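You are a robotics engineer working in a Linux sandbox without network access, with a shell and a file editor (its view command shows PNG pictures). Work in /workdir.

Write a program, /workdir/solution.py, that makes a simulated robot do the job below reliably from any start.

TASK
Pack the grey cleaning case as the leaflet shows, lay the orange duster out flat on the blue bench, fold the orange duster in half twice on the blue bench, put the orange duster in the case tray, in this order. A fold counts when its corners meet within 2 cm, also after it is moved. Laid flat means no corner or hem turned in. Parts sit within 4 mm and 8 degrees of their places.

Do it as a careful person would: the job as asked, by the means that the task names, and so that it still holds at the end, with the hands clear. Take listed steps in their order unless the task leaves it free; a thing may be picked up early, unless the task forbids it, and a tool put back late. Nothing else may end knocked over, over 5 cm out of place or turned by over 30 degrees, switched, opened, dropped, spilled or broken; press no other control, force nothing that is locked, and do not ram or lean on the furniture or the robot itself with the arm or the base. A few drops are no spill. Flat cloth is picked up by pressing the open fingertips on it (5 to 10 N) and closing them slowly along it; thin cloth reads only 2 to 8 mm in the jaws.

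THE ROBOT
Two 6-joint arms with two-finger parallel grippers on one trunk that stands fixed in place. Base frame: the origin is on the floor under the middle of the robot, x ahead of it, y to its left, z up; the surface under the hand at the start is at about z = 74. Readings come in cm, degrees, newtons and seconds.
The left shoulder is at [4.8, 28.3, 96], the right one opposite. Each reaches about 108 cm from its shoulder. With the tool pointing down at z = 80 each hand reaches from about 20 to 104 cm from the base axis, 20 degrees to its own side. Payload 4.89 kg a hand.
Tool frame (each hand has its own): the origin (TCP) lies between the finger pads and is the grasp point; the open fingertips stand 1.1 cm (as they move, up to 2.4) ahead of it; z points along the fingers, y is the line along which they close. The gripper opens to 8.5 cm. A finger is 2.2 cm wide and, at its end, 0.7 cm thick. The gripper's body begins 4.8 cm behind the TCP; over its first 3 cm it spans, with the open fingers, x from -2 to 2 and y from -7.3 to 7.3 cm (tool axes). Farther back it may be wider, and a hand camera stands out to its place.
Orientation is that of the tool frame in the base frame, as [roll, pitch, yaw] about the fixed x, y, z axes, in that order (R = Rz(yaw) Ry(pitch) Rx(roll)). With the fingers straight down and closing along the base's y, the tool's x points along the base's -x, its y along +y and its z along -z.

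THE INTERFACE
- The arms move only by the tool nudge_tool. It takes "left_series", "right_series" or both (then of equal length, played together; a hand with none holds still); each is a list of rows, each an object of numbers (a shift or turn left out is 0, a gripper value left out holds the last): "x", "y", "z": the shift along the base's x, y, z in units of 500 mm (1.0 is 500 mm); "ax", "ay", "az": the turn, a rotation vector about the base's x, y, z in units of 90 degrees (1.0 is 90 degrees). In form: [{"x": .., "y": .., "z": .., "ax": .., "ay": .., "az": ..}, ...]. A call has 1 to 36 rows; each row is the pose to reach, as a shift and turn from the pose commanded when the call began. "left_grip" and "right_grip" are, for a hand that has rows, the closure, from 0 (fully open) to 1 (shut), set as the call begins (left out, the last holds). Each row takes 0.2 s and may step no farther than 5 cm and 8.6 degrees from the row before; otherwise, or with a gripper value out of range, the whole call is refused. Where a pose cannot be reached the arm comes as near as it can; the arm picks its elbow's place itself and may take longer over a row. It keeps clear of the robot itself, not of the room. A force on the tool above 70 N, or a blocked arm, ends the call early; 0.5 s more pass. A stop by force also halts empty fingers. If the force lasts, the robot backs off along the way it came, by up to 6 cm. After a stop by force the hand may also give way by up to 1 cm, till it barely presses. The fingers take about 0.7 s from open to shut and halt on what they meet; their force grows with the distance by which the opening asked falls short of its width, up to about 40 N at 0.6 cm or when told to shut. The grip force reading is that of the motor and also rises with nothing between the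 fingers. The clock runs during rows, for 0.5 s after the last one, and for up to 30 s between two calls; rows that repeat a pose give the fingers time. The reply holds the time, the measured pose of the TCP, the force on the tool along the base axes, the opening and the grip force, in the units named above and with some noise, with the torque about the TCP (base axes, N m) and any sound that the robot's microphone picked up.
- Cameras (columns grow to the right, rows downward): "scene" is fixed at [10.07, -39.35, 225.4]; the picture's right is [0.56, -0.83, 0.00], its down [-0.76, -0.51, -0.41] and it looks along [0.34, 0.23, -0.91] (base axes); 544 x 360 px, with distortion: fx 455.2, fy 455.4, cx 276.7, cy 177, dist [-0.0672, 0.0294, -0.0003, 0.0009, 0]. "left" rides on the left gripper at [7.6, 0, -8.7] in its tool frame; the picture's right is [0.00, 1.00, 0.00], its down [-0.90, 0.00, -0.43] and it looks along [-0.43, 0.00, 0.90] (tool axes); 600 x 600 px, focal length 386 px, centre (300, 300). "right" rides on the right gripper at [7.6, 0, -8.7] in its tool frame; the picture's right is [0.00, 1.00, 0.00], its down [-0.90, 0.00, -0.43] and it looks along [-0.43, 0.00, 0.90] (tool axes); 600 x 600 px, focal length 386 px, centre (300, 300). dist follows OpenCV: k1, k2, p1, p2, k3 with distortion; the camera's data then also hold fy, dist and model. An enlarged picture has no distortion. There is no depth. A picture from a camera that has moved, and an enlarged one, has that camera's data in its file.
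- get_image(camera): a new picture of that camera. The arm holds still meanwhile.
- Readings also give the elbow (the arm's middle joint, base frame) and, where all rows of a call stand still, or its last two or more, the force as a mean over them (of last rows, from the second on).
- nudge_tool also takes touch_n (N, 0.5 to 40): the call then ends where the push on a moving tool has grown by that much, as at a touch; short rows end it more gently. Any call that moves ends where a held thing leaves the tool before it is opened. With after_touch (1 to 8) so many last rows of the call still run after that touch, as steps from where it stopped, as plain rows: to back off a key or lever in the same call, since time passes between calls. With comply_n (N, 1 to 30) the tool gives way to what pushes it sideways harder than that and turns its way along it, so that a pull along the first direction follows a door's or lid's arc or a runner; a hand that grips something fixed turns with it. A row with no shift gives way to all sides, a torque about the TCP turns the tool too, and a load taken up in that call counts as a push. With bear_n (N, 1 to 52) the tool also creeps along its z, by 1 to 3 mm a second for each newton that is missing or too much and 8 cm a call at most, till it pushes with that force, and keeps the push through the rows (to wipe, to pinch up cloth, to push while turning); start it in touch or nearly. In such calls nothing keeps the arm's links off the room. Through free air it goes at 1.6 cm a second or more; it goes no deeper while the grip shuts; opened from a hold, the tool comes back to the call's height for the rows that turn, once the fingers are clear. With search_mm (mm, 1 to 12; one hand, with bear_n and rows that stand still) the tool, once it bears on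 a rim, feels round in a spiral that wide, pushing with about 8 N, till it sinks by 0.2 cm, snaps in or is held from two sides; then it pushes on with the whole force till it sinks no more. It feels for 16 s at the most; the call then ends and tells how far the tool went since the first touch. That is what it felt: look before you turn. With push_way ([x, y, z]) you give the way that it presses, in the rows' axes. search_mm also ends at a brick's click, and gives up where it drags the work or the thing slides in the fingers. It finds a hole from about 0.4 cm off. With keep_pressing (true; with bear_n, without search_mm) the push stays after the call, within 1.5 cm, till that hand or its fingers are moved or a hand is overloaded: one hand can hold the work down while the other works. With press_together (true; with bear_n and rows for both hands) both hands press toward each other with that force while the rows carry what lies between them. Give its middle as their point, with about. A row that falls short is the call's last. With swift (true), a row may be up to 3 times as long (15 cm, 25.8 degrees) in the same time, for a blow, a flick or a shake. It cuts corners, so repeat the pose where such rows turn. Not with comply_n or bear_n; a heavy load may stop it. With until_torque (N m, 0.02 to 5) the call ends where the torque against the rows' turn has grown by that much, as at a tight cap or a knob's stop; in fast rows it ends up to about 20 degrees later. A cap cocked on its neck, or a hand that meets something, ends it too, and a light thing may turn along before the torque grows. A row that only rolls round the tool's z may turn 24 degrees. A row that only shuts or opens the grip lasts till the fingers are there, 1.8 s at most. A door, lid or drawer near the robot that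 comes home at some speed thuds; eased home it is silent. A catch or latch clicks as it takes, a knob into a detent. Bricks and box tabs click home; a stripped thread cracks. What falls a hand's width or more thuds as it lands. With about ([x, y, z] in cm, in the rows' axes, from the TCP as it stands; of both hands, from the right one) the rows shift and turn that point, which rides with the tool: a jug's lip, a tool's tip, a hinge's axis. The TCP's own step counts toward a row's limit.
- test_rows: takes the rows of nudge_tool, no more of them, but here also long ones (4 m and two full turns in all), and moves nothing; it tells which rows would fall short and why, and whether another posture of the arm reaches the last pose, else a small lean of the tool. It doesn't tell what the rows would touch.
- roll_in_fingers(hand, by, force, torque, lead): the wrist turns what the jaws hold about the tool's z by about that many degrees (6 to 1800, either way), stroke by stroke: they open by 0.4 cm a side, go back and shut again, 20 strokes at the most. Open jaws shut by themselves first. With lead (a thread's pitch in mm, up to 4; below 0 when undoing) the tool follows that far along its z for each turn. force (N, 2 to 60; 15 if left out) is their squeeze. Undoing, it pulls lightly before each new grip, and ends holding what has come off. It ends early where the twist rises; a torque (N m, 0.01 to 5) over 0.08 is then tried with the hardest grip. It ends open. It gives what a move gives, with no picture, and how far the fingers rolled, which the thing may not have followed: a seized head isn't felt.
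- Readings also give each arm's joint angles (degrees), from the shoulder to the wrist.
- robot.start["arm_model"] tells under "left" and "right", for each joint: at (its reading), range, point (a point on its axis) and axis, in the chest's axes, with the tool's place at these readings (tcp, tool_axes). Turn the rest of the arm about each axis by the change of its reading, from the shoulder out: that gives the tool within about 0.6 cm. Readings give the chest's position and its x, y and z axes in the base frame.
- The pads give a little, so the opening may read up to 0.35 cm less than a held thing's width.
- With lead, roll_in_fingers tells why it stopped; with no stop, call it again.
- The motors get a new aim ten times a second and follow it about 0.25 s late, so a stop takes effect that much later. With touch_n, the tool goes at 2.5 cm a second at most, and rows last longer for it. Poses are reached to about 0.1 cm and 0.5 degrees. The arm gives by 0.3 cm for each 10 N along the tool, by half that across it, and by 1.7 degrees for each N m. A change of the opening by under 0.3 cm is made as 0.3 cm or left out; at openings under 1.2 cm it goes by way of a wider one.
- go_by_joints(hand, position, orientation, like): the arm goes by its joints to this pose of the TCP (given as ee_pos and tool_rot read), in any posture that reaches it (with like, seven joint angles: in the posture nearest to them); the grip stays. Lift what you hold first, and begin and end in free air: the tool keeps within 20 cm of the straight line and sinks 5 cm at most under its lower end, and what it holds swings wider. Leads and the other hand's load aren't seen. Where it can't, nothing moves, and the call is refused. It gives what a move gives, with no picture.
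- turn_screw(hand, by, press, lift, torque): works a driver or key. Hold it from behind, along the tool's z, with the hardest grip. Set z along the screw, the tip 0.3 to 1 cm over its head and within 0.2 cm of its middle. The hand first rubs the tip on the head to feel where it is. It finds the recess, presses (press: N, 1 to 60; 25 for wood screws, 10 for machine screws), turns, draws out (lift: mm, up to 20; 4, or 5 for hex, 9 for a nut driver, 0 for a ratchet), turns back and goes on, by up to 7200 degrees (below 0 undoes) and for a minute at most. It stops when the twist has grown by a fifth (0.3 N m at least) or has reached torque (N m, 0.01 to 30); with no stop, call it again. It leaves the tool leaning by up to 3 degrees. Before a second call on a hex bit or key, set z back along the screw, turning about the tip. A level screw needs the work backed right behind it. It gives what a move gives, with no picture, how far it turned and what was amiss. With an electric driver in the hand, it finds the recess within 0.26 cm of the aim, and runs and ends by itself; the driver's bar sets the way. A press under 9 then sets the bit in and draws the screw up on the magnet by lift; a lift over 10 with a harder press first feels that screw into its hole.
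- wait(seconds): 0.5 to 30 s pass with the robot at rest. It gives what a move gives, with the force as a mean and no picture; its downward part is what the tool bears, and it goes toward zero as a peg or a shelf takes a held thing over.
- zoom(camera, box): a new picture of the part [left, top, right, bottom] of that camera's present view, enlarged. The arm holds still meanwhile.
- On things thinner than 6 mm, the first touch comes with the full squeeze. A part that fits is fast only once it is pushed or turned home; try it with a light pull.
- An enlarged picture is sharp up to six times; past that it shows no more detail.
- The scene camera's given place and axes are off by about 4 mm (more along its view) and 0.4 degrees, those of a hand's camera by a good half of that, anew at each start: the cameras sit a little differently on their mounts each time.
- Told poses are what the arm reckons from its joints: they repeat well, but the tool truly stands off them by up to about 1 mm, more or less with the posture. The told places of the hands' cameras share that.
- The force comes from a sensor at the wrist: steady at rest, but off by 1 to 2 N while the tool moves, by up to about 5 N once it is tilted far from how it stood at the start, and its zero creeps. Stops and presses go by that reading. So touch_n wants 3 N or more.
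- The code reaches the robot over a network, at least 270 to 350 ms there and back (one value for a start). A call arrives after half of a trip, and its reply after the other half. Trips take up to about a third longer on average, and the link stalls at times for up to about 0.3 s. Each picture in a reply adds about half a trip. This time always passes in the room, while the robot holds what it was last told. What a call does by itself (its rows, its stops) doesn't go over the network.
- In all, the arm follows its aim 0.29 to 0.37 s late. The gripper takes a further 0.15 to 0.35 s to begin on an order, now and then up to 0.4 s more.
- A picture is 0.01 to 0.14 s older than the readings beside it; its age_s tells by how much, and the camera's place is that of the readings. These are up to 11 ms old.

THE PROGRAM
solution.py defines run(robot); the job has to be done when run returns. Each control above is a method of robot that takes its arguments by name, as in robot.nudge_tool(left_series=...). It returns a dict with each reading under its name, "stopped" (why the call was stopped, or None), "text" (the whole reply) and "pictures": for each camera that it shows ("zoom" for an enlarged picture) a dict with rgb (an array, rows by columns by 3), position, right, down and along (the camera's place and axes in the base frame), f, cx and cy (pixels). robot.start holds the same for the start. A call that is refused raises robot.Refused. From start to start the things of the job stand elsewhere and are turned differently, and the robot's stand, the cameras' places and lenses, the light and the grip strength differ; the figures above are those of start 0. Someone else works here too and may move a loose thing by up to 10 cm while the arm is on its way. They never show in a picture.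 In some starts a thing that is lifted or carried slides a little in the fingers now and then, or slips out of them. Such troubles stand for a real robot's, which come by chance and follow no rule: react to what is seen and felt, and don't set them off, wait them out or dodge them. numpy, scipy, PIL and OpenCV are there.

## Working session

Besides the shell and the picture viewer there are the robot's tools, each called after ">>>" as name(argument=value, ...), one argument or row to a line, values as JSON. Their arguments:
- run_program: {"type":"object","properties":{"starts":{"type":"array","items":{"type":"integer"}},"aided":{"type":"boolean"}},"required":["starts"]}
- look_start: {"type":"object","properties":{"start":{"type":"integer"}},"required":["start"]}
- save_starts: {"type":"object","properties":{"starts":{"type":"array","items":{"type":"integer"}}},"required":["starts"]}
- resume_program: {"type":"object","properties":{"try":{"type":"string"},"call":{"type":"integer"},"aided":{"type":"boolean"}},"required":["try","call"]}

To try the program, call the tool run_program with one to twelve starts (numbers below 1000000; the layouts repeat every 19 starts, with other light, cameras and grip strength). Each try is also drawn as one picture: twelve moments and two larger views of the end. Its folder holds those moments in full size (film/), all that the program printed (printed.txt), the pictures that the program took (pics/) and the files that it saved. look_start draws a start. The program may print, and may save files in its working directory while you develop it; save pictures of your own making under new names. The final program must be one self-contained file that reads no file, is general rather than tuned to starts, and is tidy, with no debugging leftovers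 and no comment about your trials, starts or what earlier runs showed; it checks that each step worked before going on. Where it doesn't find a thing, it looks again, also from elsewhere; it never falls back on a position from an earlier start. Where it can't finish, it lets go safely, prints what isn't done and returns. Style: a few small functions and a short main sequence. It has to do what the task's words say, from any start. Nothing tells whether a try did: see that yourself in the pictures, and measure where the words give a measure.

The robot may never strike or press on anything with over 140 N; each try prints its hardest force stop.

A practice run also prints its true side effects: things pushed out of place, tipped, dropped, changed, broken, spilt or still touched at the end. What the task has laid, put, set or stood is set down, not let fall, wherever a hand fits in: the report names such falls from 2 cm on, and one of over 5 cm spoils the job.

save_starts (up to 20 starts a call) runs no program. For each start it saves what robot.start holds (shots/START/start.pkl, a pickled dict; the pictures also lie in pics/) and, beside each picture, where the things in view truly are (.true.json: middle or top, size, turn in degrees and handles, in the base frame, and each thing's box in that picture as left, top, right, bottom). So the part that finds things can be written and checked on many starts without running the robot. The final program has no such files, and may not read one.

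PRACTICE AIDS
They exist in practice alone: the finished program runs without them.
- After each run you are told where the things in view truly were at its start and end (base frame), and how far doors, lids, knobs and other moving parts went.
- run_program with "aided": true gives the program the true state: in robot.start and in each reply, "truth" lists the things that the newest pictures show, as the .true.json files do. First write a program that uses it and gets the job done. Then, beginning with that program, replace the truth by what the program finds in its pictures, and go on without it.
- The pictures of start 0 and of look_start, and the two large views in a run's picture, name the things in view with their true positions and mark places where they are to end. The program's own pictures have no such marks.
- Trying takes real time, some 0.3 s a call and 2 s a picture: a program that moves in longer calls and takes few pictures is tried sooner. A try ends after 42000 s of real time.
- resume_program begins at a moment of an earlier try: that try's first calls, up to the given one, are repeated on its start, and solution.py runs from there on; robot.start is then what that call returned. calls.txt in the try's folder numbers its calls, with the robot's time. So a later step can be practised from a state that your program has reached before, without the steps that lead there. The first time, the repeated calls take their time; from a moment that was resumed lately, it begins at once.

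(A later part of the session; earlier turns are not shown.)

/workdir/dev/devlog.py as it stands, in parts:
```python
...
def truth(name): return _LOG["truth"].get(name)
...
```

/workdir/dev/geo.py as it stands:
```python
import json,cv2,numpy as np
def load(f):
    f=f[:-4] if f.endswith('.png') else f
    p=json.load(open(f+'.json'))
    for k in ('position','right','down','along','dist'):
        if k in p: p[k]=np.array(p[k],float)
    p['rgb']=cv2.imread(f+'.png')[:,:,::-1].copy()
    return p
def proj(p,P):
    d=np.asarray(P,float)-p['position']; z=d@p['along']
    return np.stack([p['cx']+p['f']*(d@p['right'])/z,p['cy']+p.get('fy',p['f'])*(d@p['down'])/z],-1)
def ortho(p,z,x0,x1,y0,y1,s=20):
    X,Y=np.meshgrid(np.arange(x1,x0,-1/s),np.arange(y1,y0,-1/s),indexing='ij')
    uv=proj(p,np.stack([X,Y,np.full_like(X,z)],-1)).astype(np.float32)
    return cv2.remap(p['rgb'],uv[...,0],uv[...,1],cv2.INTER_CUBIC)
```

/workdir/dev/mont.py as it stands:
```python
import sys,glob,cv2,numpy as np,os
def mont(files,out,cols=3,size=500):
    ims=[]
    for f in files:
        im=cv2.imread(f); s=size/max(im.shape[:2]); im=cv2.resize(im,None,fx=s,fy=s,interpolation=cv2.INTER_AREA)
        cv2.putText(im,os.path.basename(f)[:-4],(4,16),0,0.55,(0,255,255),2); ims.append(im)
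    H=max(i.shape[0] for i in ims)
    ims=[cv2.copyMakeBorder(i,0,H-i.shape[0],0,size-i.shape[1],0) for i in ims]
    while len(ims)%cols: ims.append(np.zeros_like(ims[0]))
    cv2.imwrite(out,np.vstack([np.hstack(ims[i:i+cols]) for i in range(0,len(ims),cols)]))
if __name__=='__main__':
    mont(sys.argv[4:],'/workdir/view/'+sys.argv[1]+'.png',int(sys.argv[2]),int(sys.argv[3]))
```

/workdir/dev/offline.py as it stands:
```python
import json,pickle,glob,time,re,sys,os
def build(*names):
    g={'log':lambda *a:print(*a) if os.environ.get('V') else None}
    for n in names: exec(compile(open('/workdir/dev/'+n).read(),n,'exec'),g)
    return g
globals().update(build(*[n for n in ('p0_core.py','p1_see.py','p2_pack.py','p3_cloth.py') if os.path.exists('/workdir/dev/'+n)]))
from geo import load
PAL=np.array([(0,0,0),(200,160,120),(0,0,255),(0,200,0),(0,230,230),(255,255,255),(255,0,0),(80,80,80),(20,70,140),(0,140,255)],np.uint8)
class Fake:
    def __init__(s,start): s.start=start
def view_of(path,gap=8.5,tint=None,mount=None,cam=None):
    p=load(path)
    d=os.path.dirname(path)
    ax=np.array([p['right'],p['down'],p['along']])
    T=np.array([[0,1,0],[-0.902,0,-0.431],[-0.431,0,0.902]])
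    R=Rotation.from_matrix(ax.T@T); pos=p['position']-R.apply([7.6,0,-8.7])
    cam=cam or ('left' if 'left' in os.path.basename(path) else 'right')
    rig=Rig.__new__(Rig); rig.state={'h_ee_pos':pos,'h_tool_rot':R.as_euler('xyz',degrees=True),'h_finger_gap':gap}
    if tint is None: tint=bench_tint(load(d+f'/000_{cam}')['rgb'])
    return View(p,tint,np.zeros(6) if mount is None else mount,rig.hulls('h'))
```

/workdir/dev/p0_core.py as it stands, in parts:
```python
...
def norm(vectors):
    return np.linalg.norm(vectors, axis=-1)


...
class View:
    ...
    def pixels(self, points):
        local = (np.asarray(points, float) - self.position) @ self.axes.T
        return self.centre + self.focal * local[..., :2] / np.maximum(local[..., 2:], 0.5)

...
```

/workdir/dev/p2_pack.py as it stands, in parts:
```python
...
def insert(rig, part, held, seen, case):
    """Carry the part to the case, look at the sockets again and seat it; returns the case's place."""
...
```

```bash
cd /workdir && P=runs/005_start1/pics; python3 dev/mont.py a 4 400 $P/012_left.png $P/013_right.png $P/047_zoom.png $P/089_zoom.png $P/053_zoom.png $P/079_zoom.png runs/005_start4/pics/002_right.png runs/005_start9/pics/012_left.png
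```

```text
[ WARN:0@0.007] global loadsave.cpp:275 findDecoder imread_('runs/005_start1/pics/012_left.png'): can't open/read file: check file path/integrity
Traceback (most recent call last):
  File "/workdir/dev/mont.py", line 12, in <module>
    mont(sys.argv[4:],'/workdir/view/'+sys.argv[1]+'.png',int(sys.argv[2]),int(sys.argv[3]))
    ~~~~^^^^^^^^^^^^^^^^^^^^^^^^^^^^^^^^^^^^^^^^^^^^^^^^^^^^^^^^^^^^^^^^^^^^^^^^^^^^^^^^^^^^
  File "/workdir/dev/mont.py", line 5, in mont
    im=cv2.imread(f); s=size/max(im.shape[:2]); im=cv2.resize(im,None,fx=s,fy=s,interpolation=cv2.INTER_AREA)
                                 ^^^^^^^^
AttributeError: 'NoneType' object has no attribute 'shape'
```

View /workdir/view/a.png

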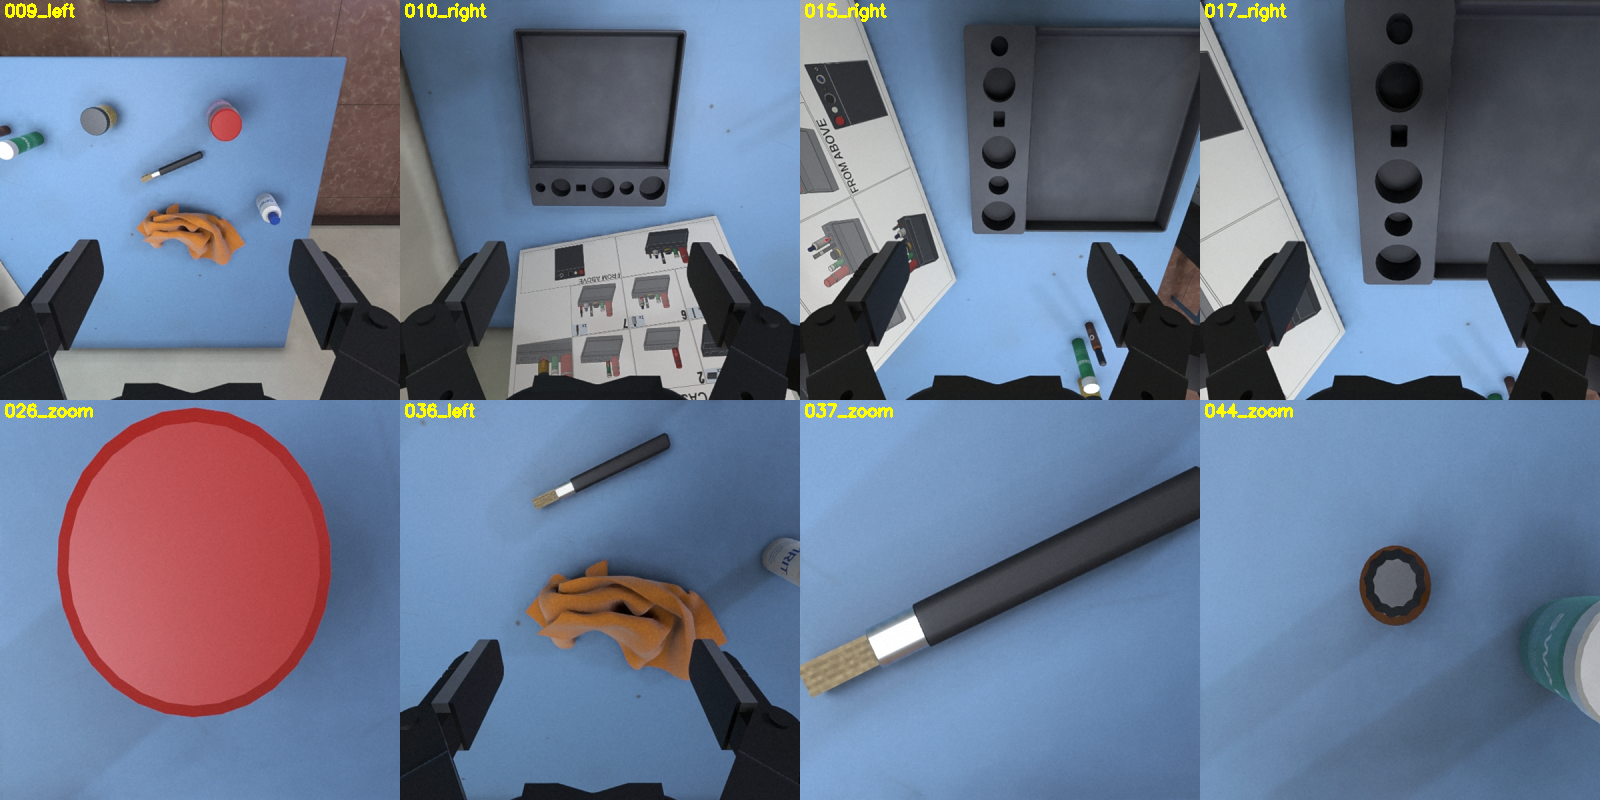

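```bash
cd /workdir && head -24 runs/005_start1/calls.txt | cut -c1-140; P=runs/005_start1/pics; python3 dev/mont.py a 4 400 $P/015_left.png $P/016_right.png $P/061_zoom.png $P/113_zoom.png $P/068_zoom.png $P/101_zoom.png runs/005_start4/pics/002_right.png runs/005_start9/pics/015_left.png
```

```text
1 3.2 s nudge_tool
2 3.5 s get_image
3 7.1 s nudge_tool
4 7.4 s zoom
5 10.8 s nudge_tool
6 11.1 s zoom
7 15.2 s nudge_tool
8 15.5 s zoom
9 17.8 s nudge_tool
10 18.1 s zoom
11 22.9 s nudge_tool
12 23.2 s get_image
13 23.7 s get_image
14 31.8 s nudge_tool
15 32.1 s zoom
16 33.8 s nudge_tool
17 36.2 s nudge_tool
18 38.5 s nudge_tool
19 42.4 s nudge_tool
20 44.2 s nudge_tool
21 44.5 s zoom
22 45.8 s nudge_tool
23 48.1 s nudge_tool
24 51.0 s nudge_tool
```

View /workdir/view/a.png

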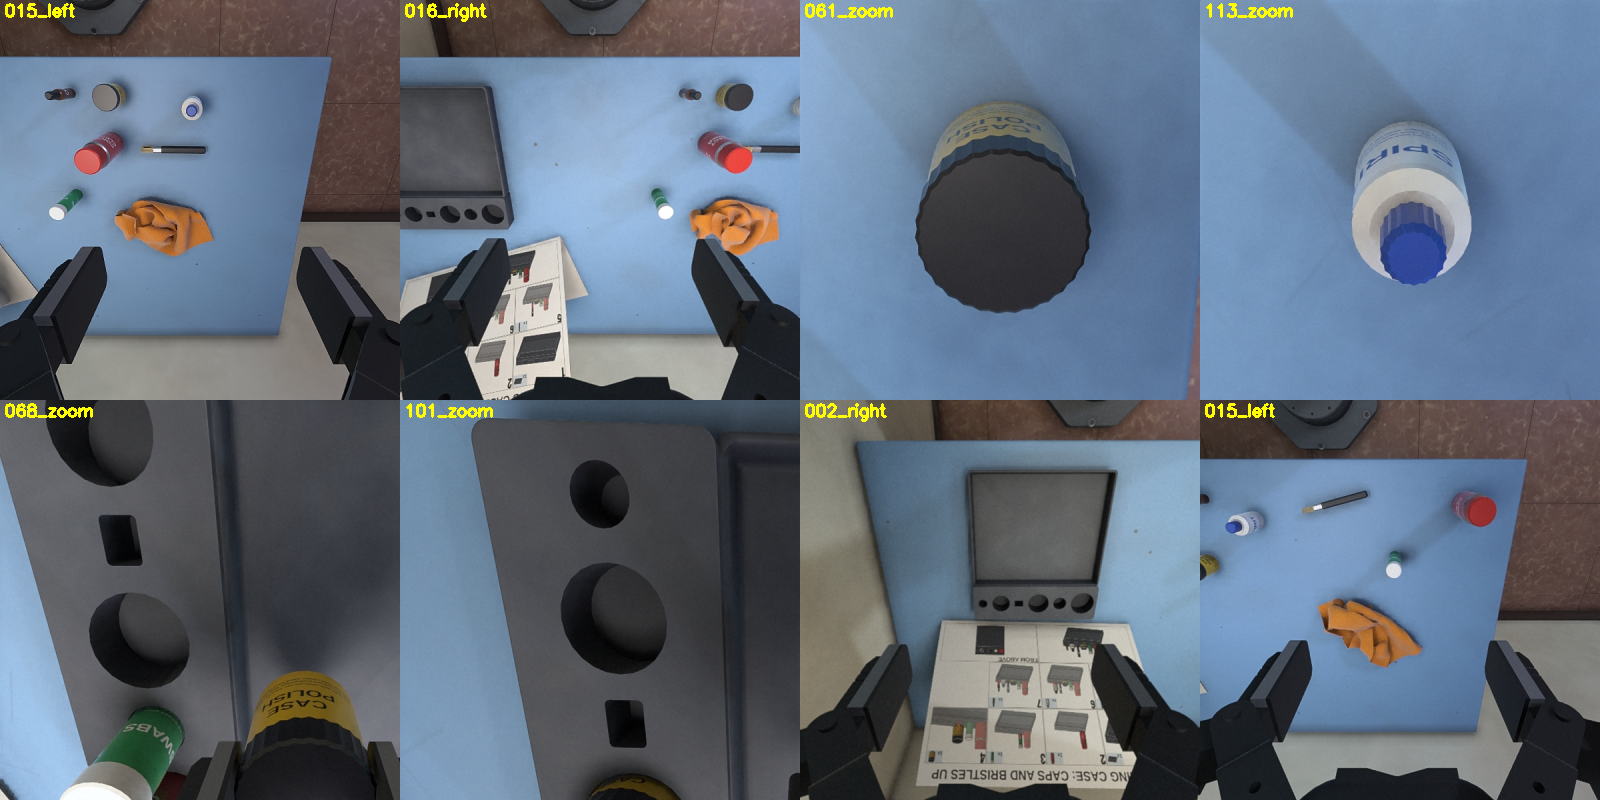

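```bash
cd /workdir && cat > dev/data.py <<'E'
import json,glob,os,re,numpy as np
def pictures(run):
    """[(call number, path without ext, camera kind)] of a try"""
    calls=[l.split() for l in open(run+'/calls.txt') if l[0].isdigit()]
    ns=[int(c[0]) for c in calls if c[3] in('get_image','zoom')]
    fs=[f[:-4] for f in sorted(glob.glob(run+'/pics/*.png'),key=lambda f:int(os.path.basename(f).split('_')[0])) if not os.path.basename(f).startswith('000')]
    return [(n,f,f.split('_')[-1]) for n,f in zip(ns,fs)]
def truths(run):
    out={};cur={}
    for l in open(run+'/truth.jsonl'):
        n,ts=json.loads(l)
        cur=dict(cur); cur.update({t['name']:dict(t,n=n) for t in ts}); out[n]=cur
    return out
def truth_at(T,n): return T[max(k for k in T if k<=n)]
def pic(run,n): return [f for k,f,c in pictures(run) if k==n][0]
E
python3 - <<'E'
import sys; sys.path.insert(0,'/workdir/dev')
from data import *
for i in range(12):
    run=f'/workdir/runs/005_start{i}'; T=truths(run); last={}
    out=[]
    for n in sorted(T):
        for k,t in T[n].items():
            if 'centre' in t and t['n']==n:
                c=np.array(t['centre'])
                if k in last and np.linalg.norm(c-last[k])>0.7: out.append(f"#{n} {k.split()[-1]} {last[k].tolist()}->{c.tolist()} t{t.get('tilt')}")
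                last[k]=c
    if i in (0,2,3,5,6,8,10,11): print(i,*[o for o in out],sep='\n   ')
E
```

```text
0
   #19 can [36.7, 38.3, 80.3]->[56.6, -24.0, 85.1] t0
   #20 can [56.6, -24.0, 85.1]->[56.6, -31.9, 84.6] t0
   #22 can [56.6, -31.9, 84.6]->[57.6, -34.4, 84.6] t0
   #23 can [57.6, -34.4, 84.6]->[63.6, -34.4, 83.8] t0
   #24 can [63.6, -34.4, 83.8]->[63.5, -34.5, 80.9] t0
   #35 tube [36.3, 12.9, 78.4]->[56.7, -24.9, 81.7] t1
   #36 tube [56.7, -24.9, 81.7]->[56.6, -37.3, 81.8] t0
   #38 tube [56.6, -37.3, 81.7]->[57.6, -39.9, 81.7] t1
   #39 can [63.5, -34.5, 80.8]->[68.7, -34.6, 80.8] t0
   #39 tube [57.6, -39.9, 81.7]->[63.6, -39.8, 81.4] t1
   #39 case [53.3, -44.0, 75.8]->[57.9, -43.5, 75.8] t0
   #41 tube [63.6, -39.7, 81.4]->[63.5, -39.7, 78.8] t2
2
   #19 can [41.8, 33.7, 80.3]->[56.5, -9.0, 85.7] t1
   #20 can [56.5, -9.0, 85.7]->[56.6, -16.9, 85.6] t0
   #22 can [56.6, -16.8, 85.6]->[57.6, -19.3, 85.6] t1
   #23 can [57.6, -19.3, 85.6]->[63.7, -19.4, 84.8] t0
   #24 can [63.7, -19.4, 84.8]->[63.6, -19.3, 80.9] t0
   #35 tube [52.2, 53.0, 78.4]->[53.9, -7.0, 80.4] t1
   #36 tube [53.9, -7.0, 80.4]->[53.9, -7.0, 78.4] t1
   #47 tube [53.9, -6.9, 78.4]->[56.7, -8.9, 83.8] t1
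   #48 tube [56.7, -8.9, 83.8]->[56.6, -21.5, 83.8] t1
   #50 tube [56.6, -21.5, 83.8]->[57.6, -24.0, 83.8] t1
   #51 tube [57.6, -24.0, 83.8]->[63.6, -23.9, 82.9] t1
   #52 tube [63.6, -23.9, 82.9]->[63.6, -23.9, 79.0] t0
   #63 jar [61.9, 11.4, 76.8]->[56.7, -9.1, 82.1] t0
   #64 jar [56.7, -9.1, 82.1]->[56.7, -25.9, 82.2] t0
   #66 jar [56.7, -25.9, 82.2]->[57.7, -28.3, 82.1] t0
   #67 jar [57.7, -28.3, 82.1]->[63.6, -28.3, 81.4] t0
   #68 jar [63.6, -28.3, 81.4]->[63.7, -28.4, 77.4] t0
   #86 brush [47.4, 27.2, 74.8]->[54.0, -8.9, 85.1] t89
   #87 brush [54.0, -8.9, 85.1]->[53.9, -7.1, 89.1] t44
   #93 brush [54.0, -7.0, 89.1]->[53.9, -3.1, 90.8] t0
   #95 brush [53.9, -3.0, 90.8]->[56.6, -9.2, 85.2] t0
   #96 brush [56.6, -9.2, 85.2]->[56.6, -29.9, 85.1] t0
   #98 brush [56.6, -29.9, 85.1]->[57.6, -32.4, 85.2] t0
   #99 brush [57.6, -32.4, 85.2]->[63.5, -32.4, 84.3] t0
   #100 brush [63.5, -32.4, 84.3]->[63.6, -32.4, 80.7] t0
   #116 bottle [54.4, 41.3, 78.1]->[53.9, -7.0, 80.1] t1
   #117 bottle [53.9, -7.0, 80.1]->[53.9, -7.1, 78.1] t0
   #128 bottle [53.9, -7.1, 78.1]->[56.7, -9.1, 83.5] t0
   #129 bottle [56.7, -9.1, 83.5]->[56.6, -33.4, 83.5] t0
   #131 bottle [56.6, -33.4, 83.5]->[57.6, -36.0, 83.4] t0
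   #132 bottle [57.6, -36.0, 83.4]->[63.7, -35.9, 82.8] t0
   #133 bottle [63.7, -35.9, 82.8]->[63.6, -36.0, 78.7] t0
3
   #19 can [49.1, 33.6, 80.3]->[61.7, -14.0, 85.5] t1
   #20 can [61.7, -14.0, 85.5]->[61.7, -21.8, 85.6] t1
   #22 can [61.7, -21.8, 85.6]->[62.7, -24.4, 85.7] t1
   #23 can [62.7, -24.4, 85.7]->[68.6, -24.4, 84.8] t1
   #24 can [68.6, -24.4, 84.8]->[68.6, -24.4, 80.9] t0
   #35 tube [44.9, 0.9, 78.4]->[61.7, -14.1, 83.8] t0
   #36 tube [61.7, -14.1, 83.8]->[61.7, -26.5, 83.9] t0
   #38 tube [61.7, -26.5, 83.8]->[62.6, -29.0, 83.7] t1
   #39 tube [62.6, -29.0, 83.7]->[68.7, -29.0, 83.1] t0
   #40 tube [68.7, -29.0, 83.1]->[68.7, -29.0, 79.0] t1
   #51 jar [57.0, 7.4, 76.8]->[58.5, 11.2, 76.1] t89
   #62 jar [58.5, 11.2, 76.1]->[55.8, 1.8, 76.1] t89
   #73 jar [55.9, 1.7, 76.0]->[55.9, -9.5, 84.9] t89
   #74 jar [55.9, -9.5, 84.9]->[56.0, -8.8, 86.8] t43
   #80 jar [56.0, -8.8, 86.8]->[56.0, -7.0, 87.6] t1
   #82 jar [56.0, -7.0, 87.6]->[61.6, -14.2, 82.0] t2
   #83 jar [61.6, -14.2, 82.0]->[61.6, -31.0, 82.0] t2
   #85 jar [61.6, -30.9, 82.0]->[62.6, -33.5, 82.1] t1
   #86 jar [62.6, -33.5, 82.1]->[68.6, -33.5, 81.2] t2
   #87 jar [68.6, -33.5, 81.2]->[68.7, -33.5, 80.2] t1
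   #88 jar [68.7, -33.5, 80.2]->[68.2, -33.2, 77.3] t0
   #99 brush [56.8, 24.7, 74.8]->[58.0, -12.8, 85.1] t89
   #100 brush [58.0, -12.8, 85.1]->[58.0, -11.0, 89.0] t45
   #106 brush [58.0, -11.0, 89.0]->[58.0, -7.0, 90.7] t0
   #108 brush [58.0, -7.0, 90.7]->[61.8, -14.1, 85.1] t0
   #109 brush [61.8, -14.1, 85.1]->[61.6, -34.9, 85.1] t0
   #111 brush [61.6, -34.9, 85.1]->[62.2, -37.3, 85.1] t0
   #112 brush [62.2, -37.3, 85.1]->[68.3, -37.5, 84.1] t0
   #113 brush [68.3, -37.5, 84.1]->[68.3, -37.5, 80.7] t1
   #124 bottle [50.3, 40.6, 78.1]->[57.7, -11.0, 80.1] t0
   #124 vial [51.6, 16.1, 77.9]->[49.5, 13.2, 74.9] t90
   #125 bottle [57.7, -11.0, 80.1]->[57.6, -11.0, 78.1] t0
   #141 bottle [57.6, -11.0, 78.1]->[61.9, -13.9, 83.5] t0
   #142 bottle [61.9, -13.9, 83.5]->[61.5, -28.5, 78.5] t0
5
   #19 can [65.4, 51.2, 80.3]->[64.0, -7.0, 82.2] t0
   #20 can [64.0, -7.0, 82.2]->[64.1, -6.8, 80.3] t0
   #31 can [64.1, -6.8, 80.3]->[66.7, -9.0, 85.6] t0
   #32 can [66.7, -9.0, 85.6]->[66.7, -16.8, 85.7] t1
   #34 can [66.7, -16.7, 85.7]->[67.6, -19.4, 85.6] t0
   #35 can [67.6, -19.4, 85.6]->[73.7, -19.4, 84.8] t0
   #36 can [73.7, -19.4, 84.8]->[73.6, -19.4, 80.9] t0
   #47 tube [65.3, 19.1, 78.4]->[66.7, -9.1, 83.8] t0
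   #48 tube [66.7, -9.1, 83.8]->[66.5, -21.5, 83.9] t0
   #50 tube [66.5, -21.5, 83.9]->[67.6, -23.9, 83.8] t0
   #51 tube [67.6, -23.9, 83.8]->[73.6, -24.1, 83.0] t0
   #52 tube [73.6, -24.1, 83.0]->[73.5, -24.0, 79.0] t0
   #63 jar [48.8, 25.1, 76.8]->[50.6, 25.7, 76.8] t0
   #74 jar [50.7, 25.7, 76.8]->[66.8, -9.1, 82.2] t1
   #75 jar [66.8, -9.1, 82.2]->[66.7, -25.9, 82.1] t0
   #77 jar [66.7, -25.9, 82.1]->[67.7, -28.2, 81.5] t0
   #78 jar [67.7, -28.2, 81.5]->[73.9, -28.4, 80.8] t0
   #80 jar [73.8, -28.4, 80.2]->[73.8, -28.4, 77.4] t0
   #91 brush [54.8, 38.3, 74.8]->[63.9, -9.2, 85.1] t89
   #92 brush [63.9, -9.2, 85.1]->[63.9, -7.2, 89.4] t45
   #98 brush [64.0, -7.2, 89.3]->[64.0, -3.0, 91.2] t0
   #100 brush [64.0, -3.0, 91.2]->[66.7, -9.2, 85.5] t0
   #101 brush [66.7, -9.2, 85.5]->[66.7, -29.9, 85.4] t0
   #103 brush [66.7, -29.9, 85.4]->[67.8, -32.5, 85.5] t0
   #104 brush [67.8, -32.5, 85.5]->[73.7, -32.6, 84.7] t0
   #105 brush [73.7, -32.6, 84.7]->[73.7, -32.5, 80.7] t1
   #116 bottle [63.2, 9.5, 78.1]->[66.9, -9.1, 83.5] t0
   #117 bottle [66.9, -9.1, 83.5]->[66.8, -33.6, 83.5] t0
   #119 bottle [66.8, -33.5, 83.5]->[67.8, -36.0, 83.6] t0
   #120 bottle [67.8, -36.0, 83.6]->[73.8, -36.1, 82.6] t0
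   #121 bottle [73.8, -36.1, 82.6]->[73.8, -36.0, 81.5] t0
   #122 bottle [73.8, -36.0, 81.5]->[74.0, -35.5, 78.7] t0
6
   #19 can [70.4, 41.8, 80.3]->[68.3, -11.0, 82.2] t1
   #20 can [68.3, -11.0, 82.2]->[68.3, -11.0, 80.3] t1
   #31 can [68.3, -10.9, 80.3]->[71.7, -13.9, 85.7] t1
   #32 can [71.7, -13.9, 85.7]->[71.6, -21.7, 85.7] t1
   #34 can [71.6, -21.7, 85.7]->[72.8, -24.3, 85.6] t0
   #35 can [72.8, -24.3, 85.6]->[78.6, -24.3, 84.9] t1
   #36 can [78.6, -24.3, 84.9]->[78.7, -24.3, 80.9] t0
   #57 tube [66.6, 11.9, 78.4]->[71.6, -14.0, 83.8] t1
   #58 tube [71.6, -14.0, 83.8]->[71.7, -26.5, 83.8] t1
   #60 tube [71.7, -26.5, 83.8]->[72.7, -28.9, 83.8] t0
   #61 tube [72.7, -28.9, 83.8]->[78.6, -29.0, 82.9] t1
   #62 tube [78.6, -29.0, 82.9]->[78.7, -29.0, 79.0] t1
   #73 jar [56.5, 39.4, 76.8]->[68.2, -11.1, 78.8] t0
   #74 jar [68.2, -11.1, 78.8]->[68.2, -11.0, 76.8] t0
   #85 jar [68.3, -10.9, 76.8]->[71.7, -14.0, 82.2] t0
   #86 jar [71.7, -14.0, 82.2]->[71.7, -30.8, 82.2] t0
   #88 jar [71.7, -30.8, 82.2]->[72.6, -33.2, 82.2] t0
   #89 jar [72.6, -33.2, 82.2]->[78.7, -33.3, 81.3] t0
   #90 jar [78.7, -33.3, 81.3]->[78.6, -33.2, 77.4] t0
   #101 brush [69.1, 27.7, 74.8]->[67.9, -13.2, 85.1] t89
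   #102 brush [67.9, -13.2, 85.1]->[68.0, -11.4, 89.5] t45
   #108 brush [68.0, -11.3, 89.5]->[66.8, -7.5, 74.6] t90
   #116 brush [66.7, -7.5, 74.6]->[67.9, -13.5, 84.8] t90
   #117 brush [67.9, -13.5, 84.8]->[68.1, -11.7, 89.4] t45
   #123 brush [68.1, -11.7, 89.4]->[68.1, -7.2, 91.5] t0
   #125 brush [68.1, -7.2, 91.4]->[71.7, -14.2, 86.0] t0
   #126 brush [71.7, -14.2, 86.0]->[71.7, -35.0, 85.9] t0
   #128 brush [71.7, -35.0, 85.9]->[72.6, -37.4, 86.0] t0
   #129 brush [72.6, -37.4, 86.0]->[78.6, -37.5, 85.2] t0
   #130 brush [78.6, -37.5, 85.2]->[78.6, -37.5, 83.6] t0
   #134 brush [78.8, -37.9, 83.6]->[70.8, -36.2, 76.8] t109
8
   #19 can [57.0, 30.1, 80.3]->[62.4, 12.5, 80.2] t0
   #30 can [62.4, 12.5, 80.3]->[71.8, -19.0, 85.6] t0
   #31 can [71.8, -19.0, 85.6]->[71.6, -26.8, 85.6] t0
   #33 can [71.6, -26.8, 85.6]->[72.6, -29.5, 85.7] t0
   #34 can [72.6, -29.5, 85.7]->[78.7, -29.3, 84.9] t0
   #35 can [78.7, -29.3, 84.9]->[78.7, -29.5, 80.9] t0
   #46 tube [57.6, 1.8, 78.4]->[71.7, -19.1, 83.8] t0
   #47 tube [71.7, -19.1, 83.8]->[71.6, -31.5, 83.8] t0
   #49 tube [71.6, -31.5, 83.8]->[73.0, -33.6, 78.9] t7
   #50 tube [73.0, -33.6, 78.9]->[72.4, -34.1, 78.8] t3
10
   #30 can [56.9, 49.3, 80.3]->[63.9, -7.1, 82.3] t1
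   #31 can [63.9, -7.1, 82.3]->[63.9, -7.0, 80.3] t1
   #42 can [63.8, -7.1, 80.3]->[66.7, -9.0, 85.7] t0
   #43 can [66.7, -9.0, 85.7]->[66.6, -16.8, 85.6] t0
   #45 can [66.6, -16.8, 85.6]->[67.6, -19.4, 85.6] t0
   #46 can [67.6, -19.4, 85.6]->[73.6, -19.3, 84.9] t0
   #47 can [73.6, -19.3, 84.9]->[73.6, -19.3, 80.9] t0
   #58 tube [69.9, 5.6, 78.4]->[66.6, -9.1, 83.8] t0
   #59 tube [66.6, -9.1, 83.8]->[66.6, -21.5, 83.8] t0
   #61 tube [66.6, -21.5, 83.8]->[67.7, -24.0, 83.8] t0
   #62 tube [67.7, -24.0, 83.8]->[73.7, -23.9, 83.0] t1
   #63 tube [73.7, -23.9, 83.0]->[73.6, -24.0, 79.0] t0
   #74 jar [63.3, 19.3, 76.8]->[66.8, -9.1, 82.1] t1
   #74 vial [62.4, 13.0, 77.9]->[60.9, 9.8, 74.9] t90
   #75 jar [66.8, -9.1, 82.1]->[66.7, -25.8, 82.1] t1
   #77 jar [66.7, -25.8, 82.1]->[67.7, -28.2, 82.1] t1
   #78 jar [67.7, -28.2, 82.1]->[73.7, -28.4, 81.3] t0
   #79 jar [73.7, -28.4, 81.3]->[73.7, -28.3, 77.4] t0
11
   #30 can [53.4, 28.3, 80.3]->[66.7, -24.0, 85.7] t0
   #31 can [66.7, -24.0, 85.7]->[66.8, -31.8, 85.7] t0
   #33 can [66.8, -31.8, 85.7]->[67.7, -34.4, 85.7] t0
   #34 can [67.7, -34.4, 85.7]->[73.8, -34.3, 84.8] t1
   #35 can [73.8, -34.3, 84.8]->[73.7, -34.5, 80.9] t0
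   #46 tube [57.5, -3.9, 78.4]->[66.7, -24.1, 83.8] t0
   #47 tube [66.7, -24.1, 83.8]->[66.6, -36.5, 83.8] t0
   #49 tube [66.6, -36.5, 83.8]->[62.0, -38.5, 76.7] t76
   #50 tube [62.0, -38.5, 76.7]->[62.8, -38.5, 75.7] t89
```

```bash
cd /workdir && cat > /tmp/t3.py <<'E'
import sys; sys.path.insert(0,'/workdir/dev')
from offline import *; from data import *
rows=[]
def crop(run,n,name):
    T=truths(run); t=truth_at(T,n)[name]; v=view_of(pic(run,n))
    u=v.pixels(np.array(t['centre'])).astype(int)
    im=cv2.copyMakeBorder(v.picture['rgb'][...,::-1],60,60,60,60,0); cl=cv2.copyMakeBorder(PAL[v.colours],60,60,60,60,0)
    s=(slice(u[1]+15,u[1]+105),slice(u[0]+15,u[0]+105))
    return np.vstack([cv2.resize(a[s],(200,200),interpolation=cv2.INTER_NEAREST) for a in (im,cl)])
R='/workdir/runs/005_start%d'
V,B,S,Tu='dial oil vial','dusting brush','spirit bottle','swab tube'
rows.append(np.hstack([crop(R%i,n,V) for i,n in ((1,12),(2,13),(3,12),(5,12),(6,13),(7,13),(8,13),(10,13))]))
def last(i,k): return [n for n,f,c in pictures(R%i) if c=='right'][k]
rows.append(np.hstack([crop(R%2,12,B),crop(R%10,12,B),crop(R%7,13,B),crop(R%6,136,B),crop(R%3,146,S),crop(R%3,146,V),crop(R%11,54,Tu),crop(R%8,54,Tu)]))
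cv2.imwrite('/workdir/view/a.png',np.vstack(rows))
E
python3 - <<'E'
import sys; sys.path.insert(0,'/workdir/dev')
from data import *
for i,a in ((6,130),(3,141),(11,48),(8,48)): print([(n,c) for n,f,c in pictures('/workdir/runs/005_start%d'%i) if a<n<a+12])
E
python3 /tmp/t3.py
```

```text
[(132, 'left'), (133, 'right'), (135, 'left'), (136, 'right'), (138, 'left'), (139, 'right'), (141, 'left')]
[(143, 'left'), (144, 'right'), (146, 'left'), (147, 'right'), (149, 'left'), (150, 'right'), (152, 'zoom')]
[(50, 'left'), (51, 'right'), (53, 'left'), (54, 'right'), (56, 'left'), (57, 'right'), (59, 'left')]
[(50, 'left'), (51, 'right'), (53, 'left'), (54, 'right'), (56, 'left'), (57, 'right'), (59, 'left')]Traceback (most recent call last):
  File "/tmp/t3.py", line 14, in <module>
    rows.append(np.hstack([crop(R%2,12,B),crop(R%10,12,B),crop(R%7,13,B),crop(R%6,136,B),crop(R%3,146,S),crop(R%3,146,V),crop(R%11,54,Tu),crop(R%8,54,Tu)]))
                                                                         ~~~~^^^^^^^^^^^
  File "/tmp/t3.py", line 9, in crop
    return np.vstack([cv2.resize(a[s],(200,200),interpolation=cv2.INTER_NEAREST) for a in (im,cl)])
                      ~~~~~~~~~~^^^^^^^^^^^^^^^^^^^^^^^^^^^^^^^^^^^^^^^^^^^^^^^^
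cv2.error: OpenCV(4.12.0) /io/opencv/modules/imgproc/src/resize.cpp:4208: error: (-215:Assertion failed) !ssize.empty() in function 'resize'
```

```bash
cd /workdir && sed -i 's/crop(R%6,136,B),crop(R%3,146,S),crop(R%3,146,V),crop(R%11,54,Tu),crop(R%8,54,Tu)/crop(R%6,139,B),crop(R%3,147,S),crop(R%3,147,V),crop(R%11,57,Tu),crop(R%8,57,Tu)/; s/astype(int)$/astype(int).clip(0,599)/' /tmp/t3.py && python3 /tmp/t3.py
```

```text
(no output)
```

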